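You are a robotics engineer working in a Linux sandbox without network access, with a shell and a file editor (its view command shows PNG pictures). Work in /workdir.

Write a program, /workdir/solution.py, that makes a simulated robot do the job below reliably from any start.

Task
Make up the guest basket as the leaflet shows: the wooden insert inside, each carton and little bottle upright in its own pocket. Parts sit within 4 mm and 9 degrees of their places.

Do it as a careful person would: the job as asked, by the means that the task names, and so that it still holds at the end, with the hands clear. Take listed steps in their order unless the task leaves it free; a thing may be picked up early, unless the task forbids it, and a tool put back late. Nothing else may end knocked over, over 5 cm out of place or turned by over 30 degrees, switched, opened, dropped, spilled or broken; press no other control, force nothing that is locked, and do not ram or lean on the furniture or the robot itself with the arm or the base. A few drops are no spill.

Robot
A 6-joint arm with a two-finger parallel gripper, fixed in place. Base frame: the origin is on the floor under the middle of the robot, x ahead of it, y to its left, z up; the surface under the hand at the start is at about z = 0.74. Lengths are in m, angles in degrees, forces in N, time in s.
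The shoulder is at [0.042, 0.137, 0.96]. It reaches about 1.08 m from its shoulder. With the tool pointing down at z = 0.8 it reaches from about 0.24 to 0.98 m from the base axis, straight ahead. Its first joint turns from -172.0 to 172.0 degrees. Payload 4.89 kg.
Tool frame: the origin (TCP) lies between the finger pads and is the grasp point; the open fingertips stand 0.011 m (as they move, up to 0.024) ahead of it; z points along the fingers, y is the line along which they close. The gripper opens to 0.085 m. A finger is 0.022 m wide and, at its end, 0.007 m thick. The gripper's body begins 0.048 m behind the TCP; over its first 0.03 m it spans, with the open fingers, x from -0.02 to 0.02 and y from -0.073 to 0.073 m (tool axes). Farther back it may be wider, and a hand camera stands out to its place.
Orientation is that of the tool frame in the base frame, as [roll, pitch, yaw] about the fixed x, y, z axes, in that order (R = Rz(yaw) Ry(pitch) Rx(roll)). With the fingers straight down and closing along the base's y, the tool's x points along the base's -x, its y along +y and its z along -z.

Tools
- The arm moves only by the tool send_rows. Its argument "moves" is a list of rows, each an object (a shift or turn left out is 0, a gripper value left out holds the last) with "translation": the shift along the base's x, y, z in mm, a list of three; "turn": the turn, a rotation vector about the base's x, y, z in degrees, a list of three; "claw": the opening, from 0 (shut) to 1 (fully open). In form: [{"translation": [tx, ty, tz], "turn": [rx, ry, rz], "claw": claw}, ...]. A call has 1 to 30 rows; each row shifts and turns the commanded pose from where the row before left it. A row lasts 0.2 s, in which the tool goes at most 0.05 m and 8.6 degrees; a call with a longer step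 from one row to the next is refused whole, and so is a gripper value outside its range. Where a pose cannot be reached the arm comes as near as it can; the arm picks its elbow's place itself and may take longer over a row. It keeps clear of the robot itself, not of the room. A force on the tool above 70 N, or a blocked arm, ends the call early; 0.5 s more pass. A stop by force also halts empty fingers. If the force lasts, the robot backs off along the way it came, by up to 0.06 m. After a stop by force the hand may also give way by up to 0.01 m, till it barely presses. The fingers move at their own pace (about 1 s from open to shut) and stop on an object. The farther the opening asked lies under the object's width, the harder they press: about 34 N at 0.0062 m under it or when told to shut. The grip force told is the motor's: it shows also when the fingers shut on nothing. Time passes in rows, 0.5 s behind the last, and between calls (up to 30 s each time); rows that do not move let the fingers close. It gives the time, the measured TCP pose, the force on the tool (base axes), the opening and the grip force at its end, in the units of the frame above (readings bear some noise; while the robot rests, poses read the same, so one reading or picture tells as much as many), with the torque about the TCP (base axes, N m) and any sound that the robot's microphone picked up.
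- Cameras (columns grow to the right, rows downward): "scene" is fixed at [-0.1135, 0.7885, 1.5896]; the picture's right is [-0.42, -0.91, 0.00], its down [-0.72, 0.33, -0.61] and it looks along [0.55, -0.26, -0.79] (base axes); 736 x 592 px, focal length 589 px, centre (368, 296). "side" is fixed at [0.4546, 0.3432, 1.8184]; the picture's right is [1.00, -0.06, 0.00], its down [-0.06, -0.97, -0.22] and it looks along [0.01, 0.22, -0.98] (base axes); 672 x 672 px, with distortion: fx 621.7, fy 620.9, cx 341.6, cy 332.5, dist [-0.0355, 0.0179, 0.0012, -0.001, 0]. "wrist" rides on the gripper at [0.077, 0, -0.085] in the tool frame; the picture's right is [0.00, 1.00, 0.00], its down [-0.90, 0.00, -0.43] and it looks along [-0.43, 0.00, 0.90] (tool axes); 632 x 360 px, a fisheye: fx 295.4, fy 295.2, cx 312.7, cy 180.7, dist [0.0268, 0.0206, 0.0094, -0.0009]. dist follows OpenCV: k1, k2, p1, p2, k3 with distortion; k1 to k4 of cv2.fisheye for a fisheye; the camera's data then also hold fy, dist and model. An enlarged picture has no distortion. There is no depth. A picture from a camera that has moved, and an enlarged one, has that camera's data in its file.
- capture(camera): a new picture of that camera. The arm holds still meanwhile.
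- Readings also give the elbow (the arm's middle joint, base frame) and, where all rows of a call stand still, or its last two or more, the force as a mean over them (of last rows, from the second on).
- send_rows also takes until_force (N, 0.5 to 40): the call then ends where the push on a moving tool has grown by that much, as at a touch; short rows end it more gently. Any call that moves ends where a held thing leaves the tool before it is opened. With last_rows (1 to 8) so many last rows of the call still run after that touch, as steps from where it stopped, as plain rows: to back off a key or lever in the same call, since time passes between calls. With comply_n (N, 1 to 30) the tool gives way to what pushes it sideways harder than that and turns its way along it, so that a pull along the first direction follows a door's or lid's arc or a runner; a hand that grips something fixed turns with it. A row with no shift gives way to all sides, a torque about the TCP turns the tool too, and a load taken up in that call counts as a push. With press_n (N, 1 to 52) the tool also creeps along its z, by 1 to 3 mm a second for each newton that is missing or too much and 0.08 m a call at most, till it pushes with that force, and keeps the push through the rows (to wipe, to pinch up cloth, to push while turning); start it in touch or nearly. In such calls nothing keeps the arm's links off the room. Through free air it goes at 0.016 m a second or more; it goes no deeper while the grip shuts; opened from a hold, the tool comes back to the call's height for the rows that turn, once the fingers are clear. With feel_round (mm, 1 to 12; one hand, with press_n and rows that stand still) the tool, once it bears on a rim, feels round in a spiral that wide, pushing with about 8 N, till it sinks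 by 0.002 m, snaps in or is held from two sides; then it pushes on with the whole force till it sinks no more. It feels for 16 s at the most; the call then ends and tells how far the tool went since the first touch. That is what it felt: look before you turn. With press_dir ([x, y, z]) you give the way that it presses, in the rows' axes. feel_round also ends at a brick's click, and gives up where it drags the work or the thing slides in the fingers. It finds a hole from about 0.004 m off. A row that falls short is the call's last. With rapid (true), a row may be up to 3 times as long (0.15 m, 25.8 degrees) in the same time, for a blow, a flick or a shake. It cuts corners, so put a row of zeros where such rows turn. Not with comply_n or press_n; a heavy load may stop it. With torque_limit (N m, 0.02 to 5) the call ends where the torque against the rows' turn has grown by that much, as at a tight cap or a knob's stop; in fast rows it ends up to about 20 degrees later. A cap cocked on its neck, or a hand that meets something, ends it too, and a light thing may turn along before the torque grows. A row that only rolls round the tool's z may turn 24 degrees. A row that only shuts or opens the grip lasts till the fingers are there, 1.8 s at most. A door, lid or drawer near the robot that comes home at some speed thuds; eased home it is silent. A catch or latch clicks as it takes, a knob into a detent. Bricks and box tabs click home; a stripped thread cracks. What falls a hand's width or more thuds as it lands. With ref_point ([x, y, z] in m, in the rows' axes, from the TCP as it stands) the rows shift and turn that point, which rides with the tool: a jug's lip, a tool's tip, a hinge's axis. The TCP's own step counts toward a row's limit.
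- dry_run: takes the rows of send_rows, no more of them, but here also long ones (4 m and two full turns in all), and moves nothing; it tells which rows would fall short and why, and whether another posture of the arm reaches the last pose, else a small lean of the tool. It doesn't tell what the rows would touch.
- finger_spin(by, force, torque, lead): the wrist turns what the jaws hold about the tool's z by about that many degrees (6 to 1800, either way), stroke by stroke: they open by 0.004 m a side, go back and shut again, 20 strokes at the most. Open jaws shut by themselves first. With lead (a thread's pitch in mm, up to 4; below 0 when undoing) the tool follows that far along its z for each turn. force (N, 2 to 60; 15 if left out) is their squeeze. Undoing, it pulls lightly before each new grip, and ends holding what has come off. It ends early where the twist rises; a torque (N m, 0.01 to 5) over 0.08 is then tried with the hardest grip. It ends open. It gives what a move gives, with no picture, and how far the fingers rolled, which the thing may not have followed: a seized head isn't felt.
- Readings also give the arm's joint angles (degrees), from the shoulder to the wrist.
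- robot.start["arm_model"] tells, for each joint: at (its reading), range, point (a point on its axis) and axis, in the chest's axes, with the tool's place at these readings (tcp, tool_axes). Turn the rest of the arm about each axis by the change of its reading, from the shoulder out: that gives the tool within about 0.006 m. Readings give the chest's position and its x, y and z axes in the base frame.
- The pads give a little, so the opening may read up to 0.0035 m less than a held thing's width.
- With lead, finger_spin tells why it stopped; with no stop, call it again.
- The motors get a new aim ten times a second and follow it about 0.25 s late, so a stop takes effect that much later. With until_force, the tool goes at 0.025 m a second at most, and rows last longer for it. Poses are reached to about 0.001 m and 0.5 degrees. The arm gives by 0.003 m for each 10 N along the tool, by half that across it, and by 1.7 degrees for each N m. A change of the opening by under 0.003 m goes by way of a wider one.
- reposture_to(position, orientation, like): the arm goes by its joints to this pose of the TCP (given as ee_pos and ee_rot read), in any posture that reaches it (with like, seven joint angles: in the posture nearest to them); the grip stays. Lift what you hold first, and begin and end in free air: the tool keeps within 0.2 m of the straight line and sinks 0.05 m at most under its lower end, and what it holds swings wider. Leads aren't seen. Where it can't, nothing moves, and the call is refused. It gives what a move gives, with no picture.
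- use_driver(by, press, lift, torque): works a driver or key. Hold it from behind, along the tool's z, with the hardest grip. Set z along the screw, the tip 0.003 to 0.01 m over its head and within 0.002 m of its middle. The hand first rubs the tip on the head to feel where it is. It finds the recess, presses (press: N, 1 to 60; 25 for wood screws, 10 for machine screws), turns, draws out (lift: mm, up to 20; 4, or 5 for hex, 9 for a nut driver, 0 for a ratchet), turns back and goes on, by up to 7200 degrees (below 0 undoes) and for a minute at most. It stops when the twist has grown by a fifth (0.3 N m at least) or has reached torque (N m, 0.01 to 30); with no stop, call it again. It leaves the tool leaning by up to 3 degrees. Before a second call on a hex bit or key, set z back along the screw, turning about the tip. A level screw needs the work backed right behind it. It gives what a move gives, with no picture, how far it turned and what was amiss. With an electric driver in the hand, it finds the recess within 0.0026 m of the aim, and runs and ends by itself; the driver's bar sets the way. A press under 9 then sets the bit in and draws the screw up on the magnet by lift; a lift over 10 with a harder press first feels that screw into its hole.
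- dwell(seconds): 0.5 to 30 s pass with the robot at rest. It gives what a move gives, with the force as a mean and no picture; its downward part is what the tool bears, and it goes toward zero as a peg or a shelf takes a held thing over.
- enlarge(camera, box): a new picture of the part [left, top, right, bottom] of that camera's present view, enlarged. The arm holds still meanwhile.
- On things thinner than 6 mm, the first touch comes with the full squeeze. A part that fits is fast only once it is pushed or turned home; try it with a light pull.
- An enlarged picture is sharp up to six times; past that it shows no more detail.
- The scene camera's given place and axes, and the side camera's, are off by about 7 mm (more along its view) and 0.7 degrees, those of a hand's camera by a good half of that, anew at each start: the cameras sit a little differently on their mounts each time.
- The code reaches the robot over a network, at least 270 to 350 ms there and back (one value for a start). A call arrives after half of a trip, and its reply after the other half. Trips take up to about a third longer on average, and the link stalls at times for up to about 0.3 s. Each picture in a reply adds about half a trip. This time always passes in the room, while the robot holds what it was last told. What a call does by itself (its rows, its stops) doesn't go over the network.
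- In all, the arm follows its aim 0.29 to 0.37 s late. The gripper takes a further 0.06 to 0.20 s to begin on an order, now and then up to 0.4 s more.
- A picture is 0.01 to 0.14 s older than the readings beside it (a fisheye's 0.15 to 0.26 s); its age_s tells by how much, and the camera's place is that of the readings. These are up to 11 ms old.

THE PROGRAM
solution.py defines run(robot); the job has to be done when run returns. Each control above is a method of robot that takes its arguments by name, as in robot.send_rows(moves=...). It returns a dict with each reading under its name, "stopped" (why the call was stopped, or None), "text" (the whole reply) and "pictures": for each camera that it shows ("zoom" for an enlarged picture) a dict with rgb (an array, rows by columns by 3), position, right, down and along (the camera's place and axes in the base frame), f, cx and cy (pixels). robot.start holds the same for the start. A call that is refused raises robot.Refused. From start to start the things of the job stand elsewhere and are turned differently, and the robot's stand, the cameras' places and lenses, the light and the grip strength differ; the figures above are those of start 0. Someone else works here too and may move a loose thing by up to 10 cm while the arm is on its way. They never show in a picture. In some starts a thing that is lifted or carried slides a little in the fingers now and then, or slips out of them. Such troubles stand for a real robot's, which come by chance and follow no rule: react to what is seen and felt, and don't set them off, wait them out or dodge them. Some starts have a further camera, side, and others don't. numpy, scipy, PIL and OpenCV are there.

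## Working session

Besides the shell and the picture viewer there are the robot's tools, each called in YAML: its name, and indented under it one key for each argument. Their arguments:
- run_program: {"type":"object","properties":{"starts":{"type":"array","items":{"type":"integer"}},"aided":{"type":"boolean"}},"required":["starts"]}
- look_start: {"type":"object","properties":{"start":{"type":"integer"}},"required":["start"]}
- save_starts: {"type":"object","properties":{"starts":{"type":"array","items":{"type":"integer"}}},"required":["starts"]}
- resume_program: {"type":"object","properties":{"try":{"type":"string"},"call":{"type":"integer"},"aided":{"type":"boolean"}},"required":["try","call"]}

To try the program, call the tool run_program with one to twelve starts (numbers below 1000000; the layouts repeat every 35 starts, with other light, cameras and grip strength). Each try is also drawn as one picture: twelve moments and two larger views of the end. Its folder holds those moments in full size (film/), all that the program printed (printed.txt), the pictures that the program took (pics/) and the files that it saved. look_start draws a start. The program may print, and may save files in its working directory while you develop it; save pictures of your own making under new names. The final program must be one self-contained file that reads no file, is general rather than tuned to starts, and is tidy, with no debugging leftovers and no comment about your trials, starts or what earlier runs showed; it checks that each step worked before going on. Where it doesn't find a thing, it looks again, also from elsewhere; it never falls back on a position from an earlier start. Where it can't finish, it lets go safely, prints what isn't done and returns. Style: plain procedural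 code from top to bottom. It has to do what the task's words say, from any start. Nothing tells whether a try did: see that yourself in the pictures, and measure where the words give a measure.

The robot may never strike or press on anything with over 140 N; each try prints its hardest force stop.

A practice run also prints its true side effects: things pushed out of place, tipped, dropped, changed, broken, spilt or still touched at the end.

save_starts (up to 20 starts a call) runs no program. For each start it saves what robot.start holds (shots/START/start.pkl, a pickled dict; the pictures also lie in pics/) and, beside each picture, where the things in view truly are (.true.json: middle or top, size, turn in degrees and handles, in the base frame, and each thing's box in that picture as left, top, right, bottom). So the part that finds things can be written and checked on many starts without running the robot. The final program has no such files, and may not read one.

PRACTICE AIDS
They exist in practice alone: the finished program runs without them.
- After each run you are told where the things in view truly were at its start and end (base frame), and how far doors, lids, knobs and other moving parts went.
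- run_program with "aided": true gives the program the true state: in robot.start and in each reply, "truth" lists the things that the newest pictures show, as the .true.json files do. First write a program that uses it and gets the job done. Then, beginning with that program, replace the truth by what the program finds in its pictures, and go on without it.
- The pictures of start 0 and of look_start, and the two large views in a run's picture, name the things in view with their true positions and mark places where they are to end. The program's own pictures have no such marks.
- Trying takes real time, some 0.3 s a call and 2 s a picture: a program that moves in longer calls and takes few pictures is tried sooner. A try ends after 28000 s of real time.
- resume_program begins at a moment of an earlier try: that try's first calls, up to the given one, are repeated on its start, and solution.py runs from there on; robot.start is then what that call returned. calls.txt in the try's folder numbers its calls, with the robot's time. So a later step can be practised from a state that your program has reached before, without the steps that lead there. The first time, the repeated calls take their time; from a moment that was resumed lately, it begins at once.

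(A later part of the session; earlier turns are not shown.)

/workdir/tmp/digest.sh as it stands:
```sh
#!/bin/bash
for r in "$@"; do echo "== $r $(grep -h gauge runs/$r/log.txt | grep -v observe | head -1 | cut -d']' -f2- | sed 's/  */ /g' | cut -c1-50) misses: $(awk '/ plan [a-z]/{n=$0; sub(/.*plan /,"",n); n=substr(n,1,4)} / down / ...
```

run_program:
  starts: [45,36,37,38,39,40,41,42,43,44,46,47]
  aided: true

```text
start 45: the program ran to its end; ended at 569 s after 318 calls; force stops 0; side effects: none; picture: runs/021_start45/film.png
truly, at the start (base frame, m): guest basket middle [0.397, 0.441, 0.784], turned -139.0 degrees; wooden insert middle [0.307, 0.694, 0.773], turned 32.0 degrees; guest soap carton middle [0.536, 0.556, 0.766], turned 42.0 degrees; shower cap carton middle [0.574, 0.495, 0.776], turned -68.0 degrees; dental kit carton middle [0.536, 0.254, 0.748], turned 45.0 degrees; comb carton middle [0.67, 0.325, 0.748], turned 61.0 degrees; guest shampoo miniature middle [0.259, 0.547, 0.767], turned -49.0 degrees; guest conditioner miniature middle [0.053, 0.698, 0.767], turned 113.0 degrees; guest bath gel miniature middle [0.254, 0.868, 0.767], turned 31.0 degrees; guest lotion miniature middle [0.198, 0.581, 0.767], turned 157.0 degrees
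truly, at the end (base frame, m): guest basket middle [0.397, 0.44, 0.784], turned -139.0 degrees; wooden insert middle [0.399, 0.44, 0.778], turned 40.0 degrees; guest soap carton middle [0.36, 0.422, 0.775], turned 40.0 degrees; shower cap carton middle [0.423, 0.475, 0.785], turned -140.0 degrees; dental kit carton middle [0.351, 0.461, 0.845], turned -140.0 degrees; comb carton middle [0.383, 0.489, 0.845], turned 40.0 degrees; guest shampoo miniature middle [0.378, 0.392, 0.776], turned -48.0 degrees; guest conditioner miniature middle [0.417, 0.394, 0.776], turned 58.0 degrees; guest bath gel miniature middle [0.442, 0.414, 0.776], turned 7.0 degrees; guest lotion miniature middle [0.451, 0.452, 0.776], turned 154.0 degrees
The guest basket is made up.

start 36: the program ran to its end; ended at 504 s after 263 calls; force stops 0; side effects: none; picture: runs/021_start36/film.png
truly, at the start (base frame, m): guest basket middle [0.471, 0.601, 0.784], turned -42.0 degrees; wooden insert middle [0.309, 0.789, 0.773], turned -60.0 degrees; guest soap carton middle [0.648, 0.495, 0.766], turned 81.0 degrees; shower cap carton middle [0.772, 0.425, 0.776], turned 77.0 degrees; dental kit carton middle [0.481, 0.34, 0.748], turned 54.0 degrees; comb carton middle [0.634, 0.398, 0.748], turned 38.0 degrees; guest shampoo miniature middle [0.104, 0.611, 0.767], turned 12.0 degrees; guest conditioner miniature middle [0.266, 0.512, 0.767], turned 78.0 degrees; guest bath gel miniature middle [0.192, 0.609, 0.767], turned 158.0 degrees; guest lotion miniature middle [0.055, 0.818, 0.767], turned -23.0 degrees
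truly, at the end (base frame, m): guest basket middle [0.471, 0.601, 0.784], turned -42.0 degrees; wooden insert middle [0.472, 0.6, 0.778], turned -43.0 degrees; guest soap carton middle [0.45, 0.637, 0.775], turned 137.0 degrees; shower cap carton middle [0.51, 0.582, 0.785], turned -43.0 degrees; dental kit carton middle [0.488, 0.65, 0.845], turned -43.0 degrees; comb carton middle [0.519, 0.622, 0.845], turned -43.0 degrees; guest shampoo miniature middle [0.422, 0.615, 0.776], turned 22.0 degrees; guest conditioner miniature middle [0.429, 0.575, 0.776], turned 85.0 degrees; guest bath gel miniature middle [0.45, 0.554, 0.776], turned -141.0 degrees; guest lotion miniature middle [0.491, 0.551, 0.776], turned -113.0 degrees
The guest basket is made up.

start 37: the program ran to its end; ended at 457 s after 238 calls; force stops 0; side effects: none; picture: runs/021_start37/film.png
truly, at the start (base frame, m): guest basket middle [0.559, 0.612, 0.784], turned -42.0 degrees; wooden insert middle [0.38, 0.811, 0.773], turned -33.0 degrees; guest soap carton middle [0.448, 0.464, 0.766], turned -26.0 degrees; shower cap carton middle [0.733, 0.435, 0.776], turned 132.0 degrees; dental kit carton middle [0.543, 0.341, 0.748], turned 32.0 degrees; comb carton middle [0.724, 0.368, 0.748], turned 48.0 degrees; guest shampoo miniature middle [0.169, 0.811, 0.767], turned 50.0 degrees; guest conditioner miniature middle [0.32, 0.941, 0.767], turned 57.0 degrees; guest bath gel miniature middle [0.351, 0.59, 0.767], turned -75.0 degrees; guest lotion miniature middle [0.251, 0.941, 0.767], turned -139.0 degrees
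truly, at the end (base frame, m): guest basket middle [0.559, 0.612, 0.784], turned -42.0 degrees; wooden insert middle [0.559, 0.613, 0.778], turned -41.0 degrees; guest soap carton middle [0.537, 0.648, 0.775], turned -41.0 degrees; shower cap carton middle [0.598, 0.595, 0.785], turned 138.0 degrees; dental kit carton middle [0.573, 0.664, 0.845], turned -41.0 degrees; comb carton middle [0.605, 0.635, 0.845], turned -41.0 degrees; guest shampoo miniature middle [0.509, 0.626, 0.776], turned 73.0 degrees; guest conditioner miniature middle [0.516, 0.587, 0.776], turned 62.0 degrees; guest bath gel miniature middle [0.541, 0.566, 0.776], turned -160.0 degrees; guest lotion miniature middle [0.579, 0.565, 0.776], turned 150.0 degrees; leaflet middle [0.737, 0.785, 0.873], turned -42.0 degrees
The guest basket is made up.

start 38: the program ran to its end; ended at 451 s after 232 calls; force stops 0; side effects: none; picture: runs/021_start38/film.png
truly, at the start (base frame, m): guest basket middle [0.528, 0.562, 0.784], turned -26.0 degrees; wooden insert middle [0.385, 0.801, 0.773], turned 34.0 degrees; guest soap carton middle [0.769, 0.44, 0.766], turned 147.0 degrees; shower cap carton middle [0.434, 0.316, 0.776], turned -59.0 degrees; dental kit carton middle [0.674, 0.25, 0.748], turned 58.0 degrees; comb carton middle [0.712, 0.357, 0.748], turned 53.0 degrees; guest shampoo miniature middle [0.172, 0.51, 0.767], turned 174.0 degrees; guest conditioner miniature middle [0.285, 0.695, 0.767], turned 101.0 degrees; guest bath gel miniature middle [0.244, 0.751, 0.767], turned 53.0 degrees; guest lotion miniature middle [0.225, 0.856, 0.767], turned -15.0 degrees
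truly, at the end (base frame, m): guest basket middle [0.528, 0.563, 0.784], turned -26.0 degrees; wooden insert middle [0.529, 0.562, 0.778], turned -26.0 degrees; guest soap carton middle [0.498, 0.592, 0.775], turned 154.0 degrees; shower cap carton middle [0.57, 0.555, 0.785], turned -26.0 degrees; dental kit carton middle [0.529, 0.615, 0.845], turned -26.0 degrees; comb carton middle [0.567, 0.597, 0.845], turned -26.0 degrees; guest shampoo miniature middle [0.476, 0.561, 0.776], turned 126.0 degrees; guest conditioner miniature middle [0.493, 0.526, 0.776], turned 104.0 degrees; guest bath gel miniature middle [0.521, 0.512, 0.776], turned -22.0 degrees; guest lotion miniature middle [0.561, 0.521, 0.776], turned -80.0 degrees; leaflet middle [0.779, 0.715, 0.873], turned -37.0 degrees
The guest basket is made up.

start 39: the program ran to its end; ended at 476 s after 241 calls; force stops 0; side effects: none; picture: runs/021_start39/film.png
truly, at the start (base frame, m): guest basket middle [0.304, 0.546, 0.784], turned 138.0 degrees; wooden insert middle [0.346, 0.908, 0.773], turned 123.0 degrees; guest soap carton middle [0.658, 0.551, 0.766], turned -120.0 degrees; shower cap carton middle [0.565, 0.636, 0.776], turned 174.0 degrees; dental kit carton middle [0.558, 0.387, 0.748], turned 75.0 degrees; comb carton middle [0.6, 0.499, 0.748], turned 41.0 degrees; guest shampoo miniature middle [0.604, 0.717, 0.767], turned -141.0 degrees; guest conditioner miniature middle [0.148, 0.626, 0.767], turned -131.0 degrees; guest bath gel miniature middle [0.111, 0.935, 0.767], turned 9.0 degrees; guest lotion miniature middle [0.3, 0.763, 0.767], turned 180.0 degrees
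truly, at the end (base frame, m): guest basket middle [0.304, 0.547, 0.784], turned 138.0 degrees; wooden insert middle [0.303, 0.547, 0.778], turned -42.0 degrees; guest soap carton middle [0.281, 0.584, 0.775], turned -42.0 degrees; shower cap carton middle [0.341, 0.529, 0.785], turned -42.0 degrees; dental kit carton middle [0.319, 0.599, 0.845], turned -42.0 degrees; comb carton middle [0.35, 0.57, 0.845], turned -42.0 degrees; guest shampoo miniature middle [0.253, 0.561, 0.776], turned -94.0 degrees; guest conditioner miniature middle [0.259, 0.523, 0.776], turned -133.0 degrees; guest bath gel miniature middle [0.283, 0.501, 0.776], turned 56.0 degrees; guest lotion miniature middle [0.322, 0.498, 0.776], turned 103.0 degrees
The guest basket is made up.

start 40: the program ran to its end; ended at 475 s after 232 calls; force stops 0; side effects: none; picture: runs/021_start40/film.png
truly, at the start (base frame, m): guest basket middle [0.6, 0.622, 0.784], turned 119.0 degrees; wooden insert middle [0.429, 0.934, 0.773], turned 86.0 degrees; guest soap carton middle [0.594, 0.311, 0.766], turned 10.0 degrees; shower cap carton middle [0.828, 0.474, 0.776], turned -84.0 degrees; dental kit carton middle [0.723, 0.306, 0.748], turned 48.0 degrees; comb carton middle [0.767, 0.363, 0.748], turned 45.0 degrees; guest shampoo miniature middle [0.337, 0.637, 0.767], turned -158.0 degrees; guest conditioner miniature middle [0.42, 0.729, 0.767], turned 129.0 degrees; guest bath gel miniature middle [0.245, 0.535, 0.767], turned 100.0 degrees; guest lotion miniature middle [0.289, 0.661, 0.767], turned -166.0 degrees
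truly, at the end (base frame, m): guest basket middle [0.6, 0.622, 0.784], turned 119.0 degrees; wooden insert middle [0.6, 0.622, 0.778], turned -62.0 degrees; guest soap carton middle [0.59, 0.664, 0.775], turned 118.0 degrees; shower cap carton middle [0.629, 0.593, 0.785], turned 119.0 degrees; dental kit carton middle [0.631, 0.665, 0.845], turned -62.0 degrees; comb carton middle [0.651, 0.628, 0.845], turned -62.0 degrees; guest shampoo miniature middle [0.556, 0.652, 0.776], turned -124.0 degrees; guest conditioner miniature middle [0.55, 0.613, 0.776], turned 124.0 degrees; guest bath gel miniature middle [0.565, 0.585, 0.776], turned 138.0 degrees; guest lotion miniature middle [0.6, 0.57, 0.776], turned 109.0 degrees; leaflet middle [0.799, 0.809, 0.873], turned -46.0 degrees
The guest basket is made up.

start 41: the program ran to its end; ended at 509 s after 261 calls; force stops 0; side effects: none; picture: runs/021_start41/film.png
truly, at the start (base frame, m): guest basket middle [0.506, 0.5, 0.784], turned -49.0 degrees; wooden insert middle [0.404, 0.753, 0.773], turned -39.0 degrees; guest soap carton middle [0.539, 0.189, 0.766], turned 49.0 degrees; shower cap carton middle [0.716, 0.42, 0.776], turned 82.0 degrees; dental kit carton middle [0.611, 0.258, 0.748], turned 38.0 degrees; comb carton middle [0.699, 0.312, 0.748], turned 30.0 degrees; guest shampoo miniature middle [0.235, 0.822, 0.767], turned 122.0 degrees; guest conditioner miniature middle [0.174, 0.748, 0.767], turned 57.0 degrees; guest bath gel miniature middle [0.225, 0.706, 0.767], turned 161.0 degrees; guest lotion miniature middle [0.626, 0.62, 0.767], turned 130.0 degrees
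truly, at the end (base frame, m): guest basket middle [0.506, 0.5, 0.784], turned -49.0 degrees; wooden insert middle [0.507, 0.5, 0.778], turned -49.0 degrees; guest soap carton middle [0.489, 0.539, 0.775], turned 132.0 degrees; shower cap carton middle [0.542, 0.477, 0.785], turned -49.0 degrees; dental kit carton middle [0.528, 0.549, 0.845], turned -49.0 degrees; comb carton middle [0.555, 0.517, 0.845], turned -49.0 degrees; guest shampoo miniature middle [0.458, 0.52, 0.776], turned 140.0 degrees; guest conditioner miniature middle [0.461, 0.48, 0.776], turned 63.0 degrees; guest bath gel miniature middle [0.481, 0.457, 0.776], turned 54.0 degrees; guest lotion miniature middle [0.519, 0.449, 0.776], turned 78.0 degrees
The guest basket is made up.

start 42: the program ran to its end; ended at 494 s after 255 calls; force stops 0; side effects: none; picture: runs/021_start42/film.png
truly, at the start (base frame, m): guest basket middle [0.591, 0.501, 0.784], turned -46.0 degrees; wooden insert middle [0.405, 0.683, 0.773], turned -43.0 degrees; guest soap carton middle [0.503, 0.303, 0.766], turned 112.0 degrees; shower cap carton middle [0.665, 0.633, 0.776], turned -31.0 degrees; dental kit carton middle [0.662, 0.206, 0.748], turned 70.0 degrees; comb carton middle [0.79, 0.334, 0.748], turned 24.0 degrees; guest shampoo miniature middle [0.305, 0.536, 0.767], turned -160.0 degrees; guest conditioner miniature middle [0.358, 0.499, 0.767], turned -60.0 degrees; guest bath gel miniature middle [0.43, 0.419, 0.767], turned -34.0 degrees; guest lotion miniature middle [0.384, 0.851, 0.767], turned 65.0 degrees
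truly, at the end (base frame, m): guest basket middle [0.591, 0.501, 0.784], turned -45.0 degrees; wooden insert middle [0.592, 0.502, 0.778], turned -45.0 degrees; guest soap carton middle [0.571, 0.539, 0.775], turned 135.0 degrees; shower cap carton middle [0.629, 0.48, 0.785], turned -45.0 degrees; dental kit carton middle [0.609, 0.551, 0.845], turned -46.0 degrees; comb carton middle [0.639, 0.521, 0.845], turned -45.0 degrees; guest shampoo miniature middle [0.541, 0.518, 0.776], turned 147.0 degrees; guest conditioner miniature middle [0.546, 0.48, 0.776], turned -28.0 degrees; guest bath gel miniature middle [0.569, 0.457, 0.776], turned -96.0 degrees; guest lotion miniature middle [0.607, 0.451, 0.776], turned 2.0 degrees; leaflet middle [0.819, 0.687, 0.873], turned -48.0 degrees
The guest basket is made up.

start 43: the program ran to its end; ended at 480 s after 232 calls; force stops 0; side effects: none; picture: runs/021_start43/film.png
truly, at the start (base frame, m): guest basket middle [0.538, 0.474, 0.784], turned -34.0 degrees; wooden insert middle [0.391, 0.674, 0.773], turned -38.0 degrees; guest soap carton middle [0.733, 0.374, 0.766], turned -102.0 degrees; shower cap carton middle [0.818, 0.161, 0.776], turned 121.0 degrees; dental kit carton middle [0.534, 0.194, 0.748], turned 31.0 degrees; comb carton middle [0.698, 0.262, 0.748], turned 51.0 degrees; guest shampoo miniature middle [0.309, 0.376, 0.767], turned -15.0 degrees; guest conditioner miniature middle [0.264, 0.76, 0.767], turned -141.0 degrees; guest bath gel miniature middle [0.286, 0.569, 0.767], turned 67.0 degrees; guest lotion miniature middle [0.185, 0.727, 0.767], turned 50.0 degrees
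truly, at the end (base frame, m): guest basket middle [0.539, 0.474, 0.784], turned -34.0 degrees; wooden insert middle [0.539, 0.474, 0.778], turned -34.0 degrees; guest soap carton middle [0.511, 0.507, 0.775], turned 146.0 degrees; shower cap carton middle [0.579, 0.461, 0.785], turned 145.0 degrees; dental kit carton middle [0.547, 0.526, 0.845], turned -34.0 degrees; comb carton middle [0.582, 0.502, 0.845], turned -34.0 degrees; guest shampoo miniature middle [0.486, 0.481, 0.776], turned -59.0 degrees; guest conditioner miniature middle [0.499, 0.443, 0.776], turned -142.0 degrees; guest bath gel miniature middle [0.524, 0.426, 0.776], turned -20.0 degrees; guest lotion miniature middle [0.564, 0.428, 0.776], turned -19.0 degrees; leaflet middle [0.719, 0.75, 0.873], turned -43.0 degrees
The guest basket is made up.

start 44: the program ran to its end; ended at 455 s after 232 calls; force stops 0; side effects: none; picture: runs/021_start44/film.png
truly, at the start (base frame, m): guest basket middle [0.492, 0.56, 0.784], turned -42.0 degrees; wooden insert middle [0.345, 0.781, 0.773], turned -27.0 degrees; guest soap carton middle [0.471, 0.266, 0.766], turned 122.0 degrees; shower cap carton middle [0.757, 0.557, 0.776], turned 4.0 degrees; dental kit carton middle [0.616, 0.274, 0.748], turned 49.0 degrees; comb carton middle [0.691, 0.347, 0.748], turned 58.0 degrees; guest shampoo miniature middle [0.1, 0.807, 0.767], turned 155.0 degrees; guest conditioner miniature middle [0.143, 0.835, 0.767], turned -155.0 degrees; guest bath gel miniature middle [0.233, 0.931, 0.767], turned 120.0 degrees; guest lotion miniature middle [0.223, 0.448, 0.767], turned 41.0 degrees
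truly, at the end (base frame, m): guest basket middle [0.492, 0.56, 0.784], turned -42.0 degrees; wooden insert middle [0.492, 0.56, 0.778], turned -42.0 degrees; guest soap carton middle [0.47, 0.597, 0.775], turned 137.0 degrees; shower cap carton middle [0.53, 0.542, 0.785], turned -43.0 degrees; dental kit carton middle [0.507, 0.611, 0.845], turned -43.0 degrees; comb carton middle [0.539, 0.582, 0.845], turned -42.0 degrees; guest shampoo miniature middle [0.442, 0.574, 0.776], turned 170.0 degrees; guest conditioner miniature middle [0.448, 0.536, 0.776], turned -153.0 degrees; guest bath gel miniature middle [0.471, 0.515, 0.776], turned 3.0 degrees; guest lotion miniature middle [0.51, 0.511, 0.776], turned -15.0 degrees; leaflet middle [0.648, 0.83, 0.873], turned -38.0 degrees
The guest basket is made up.

start 46: the program ran to its end; ended at 451 s after 233 calls; force stops 0; side effects: none; picture: runs/021_start46/film.png
truly, at the start (base frame, m): guest basket middle [0.312, 0.434, 0.784], turned -136.0 degrees; wooden insert middle [0.375, 0.773, 0.773], turned -45.0 degrees; guest soap carton middle [0.721, 0.422, 0.766], turned 112.0 degrees; shower cap carton middle [0.843, 0.606, 0.776], turned -87.0 degrees; dental kit carton middle [0.517, 0.3, 0.748], turned 14.0 degrees; comb carton middle [0.651, 0.353, 0.748], turned 61.0 degrees; guest shampoo miniature middle [0.238, 0.593, 0.767], turned -101.0 degrees; guest conditioner miniature middle [0.535, 0.592, 0.767], turned 163.0 degrees; guest bath gel miniature middle [0.154, 0.693, 0.767], turned -114.0 degrees; guest lotion miniature middle [0.508, 0.666, 0.767], turned -36.0 degrees
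truly, at the end (base frame, m): guest basket middle [0.312, 0.434, 0.784], turned -136.0 degrees; wooden insert middle [0.311, 0.434, 0.778], turned 44.0 degrees; guest soap carton middle [0.273, 0.414, 0.775], turned 44.0 degrees; shower cap carton middle [0.332, 0.47, 0.785], turned 45.0 degrees; dental kit carton middle [0.262, 0.452, 0.845], turned -136.0 degrees; comb carton middle [0.293, 0.481, 0.845], turned 44.0 degrees; guest shampoo miniature middle [0.295, 0.383, 0.776], turned -105.0 degrees; guest conditioner miniature middle [0.333, 0.388, 0.776], turned 170.0 degrees; guest bath gel miniature middle [0.357, 0.411, 0.776], turned -137.0 degrees; guest lotion miniature middle [0.362, 0.449, 0.776], turned -31.0 degrees
The guest basket is made up.

start 47: the program ran to its end; ended at 466 s after 232 calls; force stops 0; side effects: none; picture: runs/021_start47/film.png
truly, at the start (base frame, m): guest basket middle [0.582, 0.536, 0.784], turned -134.0 degrees; wooden insert middle [0.488, 0.754, 0.773], turned -47.0 degrees; guest soap carton middle [0.727, 0.178, 0.766], turned -131.0 degrees; shower cap carton middle [0.564, 0.327, 0.776], turned -65.0 degrees; dental kit carton middle [0.731, 0.298, 0.748], turned 42.0 degrees; comb carton middle [0.789, 0.335, 0.748], turned 46.0 degrees; guest shampoo miniature middle [0.377, 0.682, 0.767], turned -11.0 degrees; guest conditioner miniature middle [0.39, 0.466, 0.767], turned -100.0 degrees; guest bath gel miniature middle [0.317, 0.674, 0.767], turned 139.0 degrees; guest lotion miniature middle [0.493, 0.91, 0.767], turned 119.0 degrees
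truly, at the end (base frame, m): guest basket middle [0.582, 0.536, 0.784], turned -134.0 degrees; wooden insert middle [0.582, 0.536, 0.778], turned -135.0 degrees; guest soap carton middle [0.619, 0.558, 0.775], turned -135.0 degrees; shower cap carton middle [0.562, 0.499, 0.785], turned 45.0 degrees; dental kit carton middle [0.631, 0.519, 0.845], turned 45.0 degrees; comb carton middle [0.602, 0.488, 0.845], turned 45.0 degrees; guest shampoo miniature middle [0.599, 0.586, 0.776], turned -11.0 degrees; guest conditioner miniature middle [0.56, 0.581, 0.776], turned -100.0 degrees; guest bath gel miniature middle [0.536, 0.559, 0.776], turned 133.0 degrees; guest lotion miniature middle [0.533, 0.52, 0.776], turned -27.0 degrees
The guest basket is made up.
```

```bash
cd /workdir; tmp/digest.sh $(ls runs | grep ^021); tail -qn1 runs/021*/log.txt | cut -c1-260
```

```text
== 021_start36  gauge [ 0.1 -0.4 0.1] [-0. 0.2 0. ] (0.9076376713 misses: 
[400.1 211 50] plan comb STOP [633.2 480.1 747.9] cost 16.0 tilt 0 w 30.7 43.7 at [ 0. 17.6 169.7] back [ 0. 0. 30.]
== 021_start37  gauge [-0.1 0.6 0.1] [0. 0.4 0. ] (0.539637730998 misses: 
[ 56.7 23 15] !! SLID insert [-2.4 -0.1 0.1]
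[357.1 185 51] !! MOVED dental kit [-54. -43. 0.] tilt 90 hand at [-33.4 53.2 48.5]
[357.1 187 52] take dental kit False opening 49.0
== 021_start38  gauge [-0.2 0. 0.2] [0.1 0. 0. ] (1.1173074296115 misses: 
== 021_start39  gauge [ 0.2 -0.8 0.1] [0.1 0.2 0. ] (0.6225611711 misses: comb 
== 021_start40  gauge [0.8 0.7 0.2] [-0.3 0.1 -0. ] (0.7357661012 misses: 
== 021_start41  gauge [1.2 0.9 0.3] [-0.2 0.1 0. ] (0.82617720891 misses: 
[392.9 204 53] plan comb STOP [604. 362.1 747.9] cost 15.4 tilt 0 w 30.7 43.7 at [ 0. 17.6 169.7] back [ 0. 0. 30.]
[454.4 231 58] !! MOVED comb [ 66. -49. 0.] tilt 90 hand at [ 75.9 -51.3 49.2]
[454.4 233 59] take comb False opening 43.8
== 021_start42  gauge [-0.2 0.9 0.8] [-0.1 0.1 0. ] (0.9484111294 misses: loti 
[387.9 202 53] !! MOVED dental kit [ 5. 81. 0.] tilt 90 hand at [-85.3 31.1 47.7]
[387.9 204 53] take dental kit False opening 49.3
== 021_start43  gauge [-0. 0.1 -0. ] [0.2 0.2 0. ] (0.26376091133 misses: 
[355.4 172 42] !! SLID shower cap [0.1 0.3 3.1]
== 021_start44  gauge [0.1 0.3 0.4] [0.2 0.2 0. ] (0.523814541961 misses: 
[287.2 145 38] !! SLID soap [-1.2 -0.1 4.3]
[425.8 214 52] !! SLID comb [-3.4 0.1 5.2]
== 021_start45  gauge [-0.8 0.6 0.2] [0.3 0.4 0. ] (1.61158489429 misses: soap soap soap soap soap soap soap 
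[198.4 99 27] !! DROPPED bath gel [453.8 468.2 910.9]
[198.4 99 27] HEARD thud
[204.6 104 28] observe bath gel r 0.75 sh 1.00 err [-0.3 0.7 0.5] tilt 0.0/0 <search #47
[478.6 270 54] !! SLID dental kit [ 3.3 -0.2 2.8]
[515.8 288 58] !! MOVED comb [ 73. -24. 0.] tilt 90 hand at [-76.2 42.3 51.8]
[515.8 290 59] take comb False opening 43.8
== 021_start46  gauge [ 0.4 -0.9 0.2] [-0.1 0.3 -0. ] (0.26062564 misses: 
== 021_start47  gauge [ 0.3 0.2 -0.1] [-0.5 0.1 0. ] (0.468256144 misses: 
[503.1 263  60] END {'insert': [1.1, 0.0], 'shampoo': [0.7, 0.0], 'conditioner': [0.7, 0.0], 'bath gel': [0.9, 0.0], 'lotion': [0.9, 0.0], 'soap': [0.1, 0.1], 'shower cap': [1.2, 0.0], 'dental kit': [0.8, 0.2], 'comb': [1.2, 0.3]}
[455.8 238  65] END {'insert': [1.1, 179.5], 'shampoo': [1.3, 0.0], 'conditioner': [0.6, 0.0], 'bath gel': [0.9, 0.0], 'lotion': [0.9, 0.0], 'soap': [0.6, 0.2], 'shower cap': [0.8, 0.2], 'dental kit': [0.7, 0.3], 'comb': [0.8, 0.7]}
[449.6 232  56] END {'insert': [0.6, 0.6], 'shampoo': [0.6, 0.0], 'conditioner': [0.5, 0.0], 'bath gel': [1.0, 0.0], 'lotion': [1.2, 0.0], 'soap': [1.2, 0.2], 'shower cap': [0.2, 0.2], 'dental kit': [0.6, 0.1], 'comb': [0.6, 0.2]}
[474.6 241  55] END {'insert': [0.8, 179.7], 'shampoo': [0.5, 0.0], 'conditioner': [0.5, 0.0], 'bath gel': [0.3, 0.0], 'lotion': [0.7, 0.0], 'soap': [0.8, 0.0], 'shower cap': [0.5, 0.2], 'dental kit': [0.5, 0.3], 'comb': [0.6, 0.5]}
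[473.9 232  58] END {'insert': [0.9, 179.7], 'shampoo': [0.7, 0.0], 'conditioner': [0.5, 0.0], 'bath gel': [0.5, 0.0], 'lotion': [0.8, 0.0], 'soap': [0.7, 0.0], 'shower cap': [0.6, 0.1], 'dental kit': [0.3, 0.5], 'comb': [0.6, 0.2]}
[507.9 261  66] END {'insert': [0.8, 179.4], 'shampoo': [1.6, 0.0], 'conditioner': [1.0, 0.0], 'bath gel': [0.3, 0.0], 'lotion': [0.1, 0.0], 'soap': [1.0, 0.2], 'shower cap': [1.0, 0.1], 'dental kit': [0.7, 0.3], 'comb': [1.1, 0.3]}
[493.1 255  68] END {'insert': [0.9, 179.6], 'shampoo': [0.2, 0.0], 'conditioner': [0.8, 0.0], 'bath gel': [0.5, 0.0], 'lotion': [0.5, 0.0], 'soap': [0.4, 0.5], 'shower cap': [0.5, 0.3], 'dental kit': [1.1, 0.6], 'comb': [1.3, 0.1]}
[479.1 232  57] END {'insert': [0.3, 0.3], 'shampoo': [0.5, 0.0], 'conditioner': [0.6, 0.0], 'bath gel': [0.6, 0.0], 'lotion': [0.7, 0.0], 'soap': [0.1, 0.5], 'shower cap': [1.1, 0.0], 'dental kit': [0.4, 0.2], 'comb': [0.9, 0.2]}
[453.6 232  57] END {'insert': [0.4, 179.9], 'shampoo': [0.4, 0.0], 'conditioner': [0.7, 0.0], 'bath gel': [0.7, 0.0], 'lotion': [0.5, 0.0], 'soap': [0.9, 0.0], 'shower cap': [0.7, 0.1], 'dental kit': [0.9, 0.2], 'comb': [0.4, 0.7]}
[567.7 318  65] END {'insert': [2.1, 179.1], 'shampoo': [1.4, 0.0], 'conditioner': [0.8, 0.0], 'bath gel': [0.3, 0.0], 'lotion': [1.1, 0.0], 'soap': [0.2, 0.2], 'shower cap': [0.5, 0.3], 'dental kit': [1.2, 0.2], 'comb': [0.9, 0.4]}
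[449.8 233  53] END {'insert': [0.1, 0.4], 'shampoo': [0.9, 0.0], 'conditioner': [0.1, 0.0], 'bath gel': [1.0, 0.0], 'lotion': [0.4, 0.0], 'soap': [1.4, 0.3], 'shower cap': [1.1, 0.7], 'dental kit': [0.4, 0.7], 'comb': [1.1, 0.6]}
[464.9 232  58] END {'insert': [0.1, 179.9], 'shampoo': [0.9, 0.0], 'conditioner': [1.1, 0.0], 'bath gel': [0.5, 0.0], 'lotion': [0.7, 0.0], 'soap': [0.8, 0.2], 'shower cap': [0.6, 0.2], 'dental kit': [0.3, 0.4], 'comb': [0.3, 0.2]}
```

View /workdir/runs/021_start40/film.png

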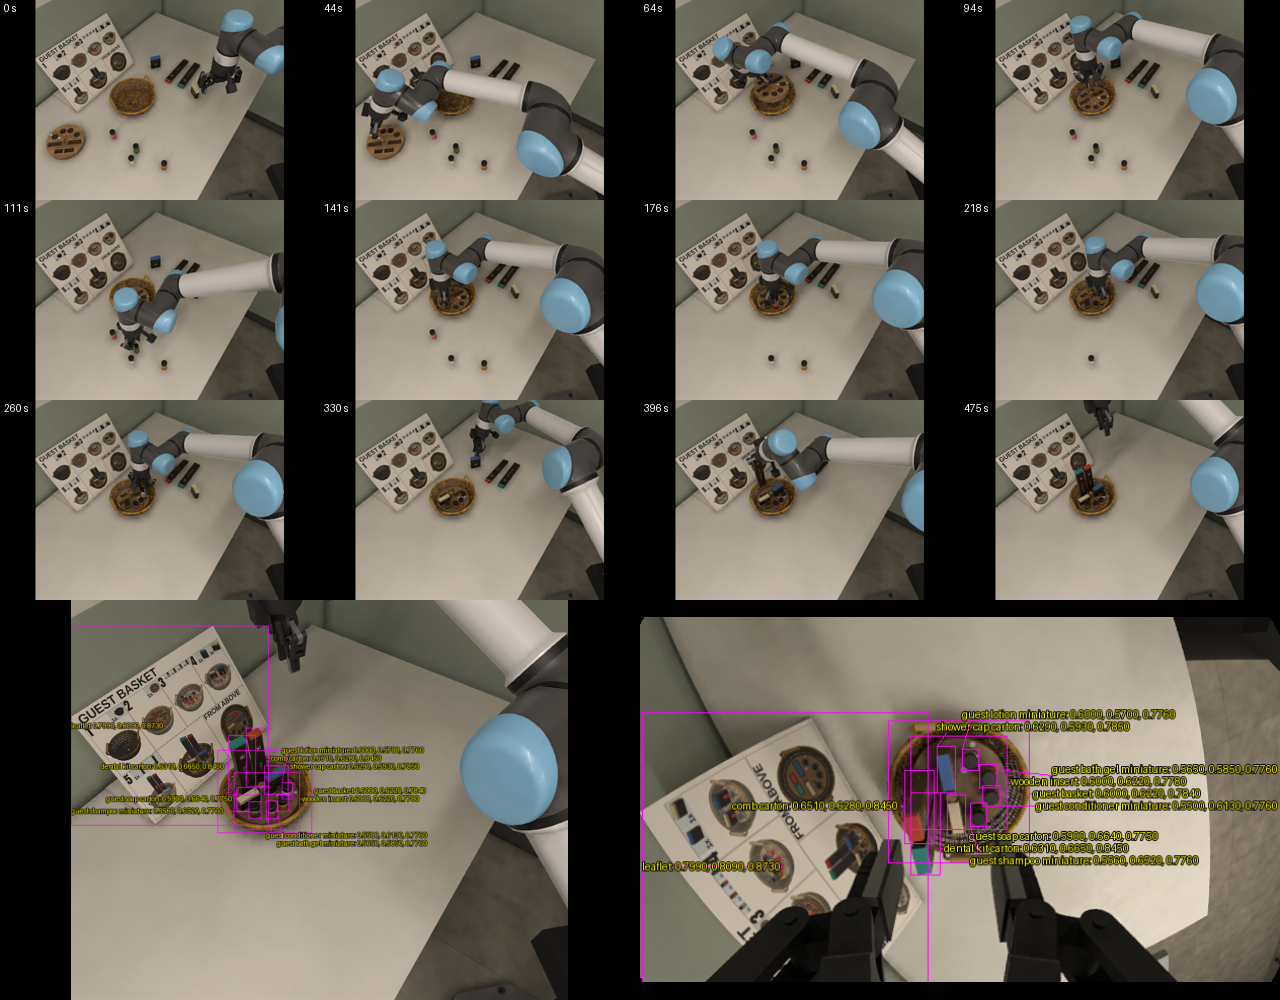

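```bash
cd /workdir && sed -n '/next soap/,/next shower/p' runs/021_start45/log.txt | cut -c1-200; grep -n 'gauge' runs/021_start45/log.txt | cut -c1-200; cat tmp/show.py
```

```text
[285.1 150  35] next soap True 0
[285.1 150  36] plan soap home cost 3.8 tilt 0 w 17.8 30.8 at [-14.   0.  68.] back [ 0.  0. 30.]
[289.9 153  36]    observe soap r 0.89 sh 1.00  change 0.5mm 0.3deg err [-0.2 -0.5 -0.1] tilt 0.0/0 <take #69
[295.2 156  37]    observe soap r 0.83 sh 1.00  change 0.6mm 0.4deg err [ 0.3 -0.2 -0.1] tilt 0.0/0 <take #71
[302.6 159  37] take soap True opening 18.1
[302.6 159  37] lower soap 21.8 221.07 0
[306.2 162  37]    grip soap r 0.74 sh 0.71 (0.74) change 0.2mm 0.1deg err [-0.4  0.1  0.3] tilt 0.2/0 <measure_held #73
[306.2 162  37]    observe insert r 0.85 sh 0.70  change 0.3mm 0.0deg err [0.5 0.1 0. ] tilt 0.0/0 <measure_held #73
[306.2 162  37] lower soap 92.39 3.05 0
[313.0 166  38]    grip soap r 0.78 sh 0.75 (0.74) change 1.7mm 2.5deg err [-1.3 -1.   0.6] tilt 2.7/0 <measure_held #75
[313.0 166  38]    observe insert r 0.82 sh 0.65  change 0.2mm 0.1deg err [0.5 0.2 0. ] tilt 0.0/0 <measure_held #75
[313.0 166  38] lower soap 29.68 2.73 0
[319.2 169  38] down [ 0.9 -0.4 21.8] True
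[321.1 172  38]    grip soap r 0.78 sh 0.75 (0.78) change 0.1mm 0.2deg err [-0.6 -1.3  0.7] tilt 0.2/3 <measure_held #77
[321.1 172  39]    observe insert r 0.83 sh 0.69  change 0.1mm 0.0deg err [0.4 0.3 0. ] tilt 0.0/0 <measure_held #77
[321.1 172  39] lower soap 49.8 0.41 1
[326.2 176  39]    grip soap r 0.76 sh 0.75 (0.76) change 0.1mm 0.2deg err [-1.2 -1.2  0.5] tilt 0.1/3 <measure_held #79
[326.2 176  39]    observe insert r 0.81 sh 0.65  change 0.2mm 0.0deg err [0.2 0.4 0. ] tilt 0.0/0 <measure_held #79
[326.2 176  39] lower soap 29.6 0.9 1
[331.2 178  39] down [ 0.2 -0.7 21.4] True
[333.1 181  40]    grip soap r 0.79 sh 0.75 (0.79) change 0.1mm 0.2deg err [-0.7 -1.2  0.7] tilt 0.2/3 <measure_held #81
[333.1 181  40]    observe insert r 0.82 sh 0.69  change 0.3mm 0.0deg err [0.5 0.3 0. ] tilt 0.0/0 <measure_held #81
[333.1 181  40] lower soap 49.79 1.67 2
[338.2 185  40]    grip soap r 0.75 sh 0.75 (0.75) change 0.1mm 0.1deg err [-1.1 -0.7  1. ] tilt 0.4/2 <measure_held #83
[338.2 185  41]    observe insert r 0.82 sh 0.64  change 0.2mm 0.1deg err [0.4 0.4 0. ] tilt 0.0/0 <measure_held #83
[338.2 185  41] lower soap 28.14 0.94 2
[343.0 187  41] down [ 1.2  2.  21.8] True
[345.0 190  41]    grip soap r 0.79 sh 0.75 (0.79) change 0.1mm 0.2deg err [-1.3 -1.   0.3] tilt 0.5/2 <measure_held #85
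[345.0 190  41]    observe insert r 0.83 sh 0.70  change 0.0mm 0.1deg err [0.4 0.4 0. ] tilt 0.0/0 <measure_held #85
[345.0 190  41] lower soap 51.4 1.53 3
[350.2 194  42]    grip soap r 0.75 sh 0.75 (0.75) change 0.1mm 0.1deg err [-0.9 -0.7  0.9] tilt 0.1/3 <measure_held #87
[350.2 194  42]    observe insert r 0.83 sh 0.66  change 0.4mm 0.1deg err [0.8 0.6 0. ] tilt 0.0/0 <measure_held #87
[350.2 194  42] lower soap 29.01 1.07 3
[355.2 196  42] down [-1.2 -0.3 20.7] True
[357.1 199  42]    grip soap r 0.79 sh 0.75 (0.79) change 0.1mm 0.2deg err [-0.6 -1.3  1.3] tilt 0.3/2 <measure_held #89
[357.1 199  43]    observe insert r 0.81 sh 0.69  change 0.1mm 0.1deg err [-0.3 -0.3  0. ] tilt 0.0/0 <measure_held #89
[357.1 199  43] lower soap 49.41 2.31 4
[362.2 203  43]    grip soap r 0.76 sh 0.75 (0.76) change 0.1mm 0.2deg err [-0.6 -1.   0.5] tilt 0.2/3 <measure_held #91
[362.2 203  43]    observe insert r 0.83 sh 0.64  change 0.1mm 0.0deg err [-0.2 -0.4  0. ] tilt 0.0/0 <measure_held #91
[362.2 203  43] lower soap 29.64 1.25 4
[366.9 205  43] down [ 0.4 -2.1 22.6] True
[368.8 208  44]    grip soap r 0.79 sh 0.75 (0.79) change 0.1mm 0.2deg err [-0.6 -0.6  0.6] tilt 0.2/3 <measure_held #93
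[368.8 208  44]    observe insert r 0.83 sh 0.70  change 0.2mm 0.2deg err [-0.   0.6  0. ] tilt 0.0/0 <measure_held #93
[368.8 208  44] lower soap 52.75 1.99 5
[374.0 212  44]    grip soap r 0.76 sh 0.75 (0.76) change 0.1mm 0.1deg err [-0.5 -0.8  1.2] tilt 0.2/3 <measure_held #95
[374.0 212  45]    observe insert r 0.82 sh 0.66  change 0.2mm 0.1deg err [-0.   0.4  0. ] tilt 0.0/0 <measure_held #95
[374.0 212  45] lower soap 29.34 2.72 5
[378.6 214  45] down [-0.5  2.8 24. ] True
[380.6 217  45]    grip soap r 0.79 sh 0.75 (0.79) change 0.1mm 0.2deg err [-0.6 -0.4  1.3] tilt 0.2/3 <measure_held #97
[380.6 217  45]    observe insert r 0.84 sh 0.70  change 0.1mm 0.1deg err [-0.1  0.4  0. ] tilt 0.0/0 <measure_held #97
[380.6 217  45] lower soap 53.38 1.97 6
[385.8 221  46]    grip soap r 0.76 sh 0.75 (0.76) change 0.1mm 0.1deg err [-0.6 -1.3  0.5] tilt 0.4/2 <measure_held #99
[385.8 221  46]    observe insert r 0.80 sh 0.64  change 0.2mm 0.0deg err [0.  0.2 0. ] tilt 0.0/0 <measure_held #99
[385.8 221  46] lower soap 28.64 1.47 6
[390.7 223  46] down [ 3.2  1.6 22.2] True
[392.6 226  46]    grip soap r 0.79 sh 0.75 (0.79) change 0.1mm 0.3deg err [-0.8 -1.1  0.5] tilt 0.4/2 <measure_held #101
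[392.6 226  46]    observe insert r 0.83 sh 0.69  change 0.4mm 0.1deg err [ 0.1 -0.4  0. ] tilt 0.0/0 <measure_held #101
[392.6 226  46] lower soap 50.59 2.21 7
[397.6 230  47]    grip soap r 0.76 sh 0.75 (0.76) change 0.1mm 0.1deg err [-0.9 -1.2  0.8] tilt 0.4/3 <measure_held #103
[397.6 230  47]    observe insert r 0.81 sh 0.64  change 0.1mm 0.0deg err [ 0.1 -0.4  0. ] tilt 0.0/0 <measure_held #103
[397.6 230  47] lower soap 28.94 0.59 7
[403.9 232  47] down [-1.  -1.7  1.7] True
[409.5 237  47]    observe insert r 0.85 sh 0.78  change 0.6mm 0.1deg err [-0.4  0.2  0. ] tilt 0.0/0 <let_go #105
[409.5 237  48]    observe soap r 0.91 sh 0.88  change 0.4mm 0.2deg err [-0.1 -0.1 -0.1] tilt 0.0/0 <let_go #105
[409.5 237  48] next shower cap True 0
39:[ 88.9  43  18]    observe insert r 0.89 sh 0.83  change 0.4mm 0.1deg err [-0.1  0.4  0. ] tilt 0.0/0 <gauge #20
40:[ 88.9  43  19]    observe basket r 0.82 sh 0.86  change 0.2mm 0.3deg err [-0.5 -0.2  0. ] tilt 0.0/0 <gauge #20
41:[ 88.9  43  19] gauge [-0.8  0.6  0.2] [0.3 0.4 0. ] (1.6115848942949154, 179.11530869273236)
# show.py run first last step : the pictures with the believed poses drawn in
exec(open('dev/data.py').read())
def replay(run,i):
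    f=f'/workdir/runs/{run}/v{i:03d}.pkl'; d=meta(f)
    state.update(mounts=dict(d['mounts']),casts={k:list(v) for k,v in d['casts'].items()},doubts={},ground=d['ground'],width=d['width'])
    v=load(f,False); world.clear(); world.update(d['world']); return v
if __name__=='__main__':
    run=sys.argv[1]; ims=[]
    for i in map(int,sys.argv[3:]):
        v=replay(run,i); n=state['held'] if sys.argv[2]=='held' else sys.argv[2]
        if n=='-': im=cv2.resize(bright(v['rgb']),(400,400),interpolation=cv2.INTER_AREA)
        else: im=crop(v,n,state['tool']@state['grip'] if n==state['held'] else world[n],400,1.8)
        ims.append(label(im,'%d %s'%(i,v['source'])))
    sheet(ims,4)
```

```bash
cd /workdir && export OMP_NUM_THREADS=1 OPENBLAS_NUM_THREADS=1 && timeout 200 python3 tmp/show.py 021_start45 held 72 73 74 75 76 77 78 79; cat dev/data.py; cat tmp/grip2.py
```

```text
import sys,glob,pickle,time,os,json
for f in ['a_model','b_motion','c_camera','c2_looks','c3_fit','c4_find','d_plan','f_task']:
    if os.path.exists(f'/workdir/src/{f}.py'): exec(compile(open(f'/workdir/src/{f}.py').read(),f,'exec'))
np.set_printoptions(precision=2, suppress=True, linewidth=200)
def note(*a): pass
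def from_truth(n,t):
    c=np.array(t['centre'])*1000; h=t['size'][2]*1000
    if n=='leaflet': return frame((c[0],c[1],TABLE),(0,0,t['yaw']))@frame((0,-96,0))
    if t['tilt']==90 and is_long(n):
        c[2]=TABLE+CARTONS[n][2]/2; return frame(c,(0,0,t['yaw']))@frame(turn=(-90,0,0))@frame((0,0,-CARTONS[n][3]/2))
    if t['tilt']>1: return None
    return frame((c[0],c[1],t['foot_top_z'][0]*1000),(0,0,t['yaw']))
def files(run): return sorted(glob.glob(f'/workdir/runs/{run}/v*.pkl'))
def meta(f): return pickle.load(open(f,'rb'))
def begin(run):
    state.update(casts={'wrist':[],'scene':[]},doubts=dict(MOUNT_DOUBTS),held=None); world.clear()
    d=meta(files(run)[0]); m=MOUNT.copy(); m[:3,:3]=(inverse(d['tool'])@given_pose(d))[:3,:3]
    state['mounts']={'wrist':m}
    S=sorted(glob.glob(f'/workdir/runs/{run}/s*.pkl'))
    if S: state['mounts']['scene']=given_pose(meta(S[0]))
def load(f,truth=True):
    d=meta(f); d['rgb']=cv2.imread(f[:-3]+'png')[:,:,::-1].copy()
    state.update(tool=d['tool'],opening=d['opening'],held=d['held'],grip=d['grip'])
    d['true']={n:from_truth(n,t) for n,t in d['truth'].items()}
    if truth:
        world.clear(); world.update(d['world'])
        world.update({n:p for n,p in d['true'].items() if p is not None and n!=d['held']})
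    v=make_view(d.get('source','scene' if os.path.basename(f)[0]=='s' else 'wrist'),d); v['d']=d; v['rgb']=d['rgb']
    return v
def bright(rgb): return (255*(rgb[:,:,::-1]/255.)**.6).astype(np.uint8).copy()
def sheet(ims,cols,out='tmp/a.jpg',sc=1):
    ims=[cv2.resize(i,None,fx=sc,fy=sc,interpolation=cv2.INTER_AREA) for i in ims]
    while len(ims)%cols: ims.append(np.zeros_like(ims[0]))
    cv2.imwrite(out,np.vstack([np.hstack(ims[i:i+cols]) for i in range(0,len(ims),cols)]),[1,88])
RUNS=['010_start0','010_start1']+[f'011_start{i}' for i in range(2,14)]
def draw(v,name,pose,im=None,k=1):
    im=bright(v['rgb']) if im is None else im
    s=edges_seen(name,pose,v,0)
    if s:
        g=np.minimum((s['weights']*(np.abs(s['offsets'])<1+.5*s['scale'][:,None])).max(1)/.3,1)
        for u,q in zip(project(v,s['points']),g): cv2.circle(im,tuple(int(round(x*16)) for x in u*k+(k-1)/2),16,(0,int(255*q),int(255*(1-q))),-1,cv2.LINE_AA,4)
    return im
def crop(v,name,pose,size_=300,pad=1.25):
    u=project(v,moved(pose,hull(name) if name not in('basket',) else circle(12)*125+(0,0,60))); c=(u.min(0)+u.max(0))/2; h=max(20,min(316,(u.max(0)-u.min(0)).max()/2*pad)); k=size_/2/h
    M=np.array([[k,0,size_/2-k*c[0]],[0,k,size_/2-k*c[1]]]); im=cv2.warpAffine(bright(v['rgb']),M,(size_,size_),flags=cv2.INTER_CUBIC)
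    s=edges_seen(name,pose,v,0)
    if s:
        g=np.minimum((s['weights']*(np.abs(s['offsets'])<1+.5*s['scale'][:,None])).max(1)/.3,1)
        for p,q in zip(project(v,s['points'])@M[:,:2].T+M[:,2],g): cv2.circle(im,tuple(int(round(x*16)) for x in p),14,(0,int(255*q),int(255*(1-q))),-1,cv2.LINE_AA,4)
    return im
def label(im,t): cv2.putText(im,t,(3,13),0,0.42,(0,0,0),3); cv2.putText(im,t,(3,13),0,0.42,(0,255,255),1); return im
def offs(a,b):
    return np.r_[a[:3,3]-b[:3,3],turn_between(b,a)]
exec(open('tmp/show.py').read().split("if __name__")[0])
import collections
rng=np.random.default_rng(1); R=collections.defaultdict(list); last={}
def note(k,n,o,b): last.update(o=o,b=b)
def cls(n): return 'bottle' if n in BOTTLES else 'long' if is_long(n) else 'insert' if n=='insert' else 'small'
for run in sys.argv[1:]:
    M=[meta(f) for f in files(run)]; seen=collections.Counter()
    for i,d in enumerate(M[:-3]):
        if not('measure_held' in d['tag'][:3] and d['source']=='wrist' and 'look' not in d['tag']): continue
        n=d['held']; t=M[i+1]['truth'].get(n); p=d['tool']@d['grip']
        c=moved(p,(0,0,33)) if n=='insert' else middle(n,p)
        if size(c-np.array(t['centre'])*1000)>1.3 or abs(lean(p)-t['tilt'])>1 or lean(p)>5 or seen[n]>1: continue
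        seen[n]+=1; V=[replay(run,i),replay(run,i+1)]; G=d['grip']
        for mode,views in (('both',V),('wrist',V[:1])):
            for slip in (0,1):
                piv=d['tool']@frame((0,0,fingertip(d['opening'])-12)); ang=rng.uniform(-7,7)
                g=inverse(d['tool'])@raised(piv@frame(turn=(0,ang,0))@inverse(piv)@p,rng.uniform(2,7)) if slip else G
                state.update(grip=g,gripped=g); t0=time.time(); ok=observe_grip(views)
                e=(d['tool']@state['grip']-p)[:3,3]
                R[cls(n),mode,slip].append((size(e[:2]),abs(e[2]),lean(state['grip'],G),last['b'] is last['o'][0],last['b']['rating'],time.time()-t0))
                if size(e[:2])>2.5 or not ok: print('  ',run,i,n,mode,slip,e.round(1),ok,[round(o['rating'],2) for o in last['o']][:7])
pickle.dump(dict(R),open(f'tmp/g_{sys.argv[1]}.pkl','wb'))
```

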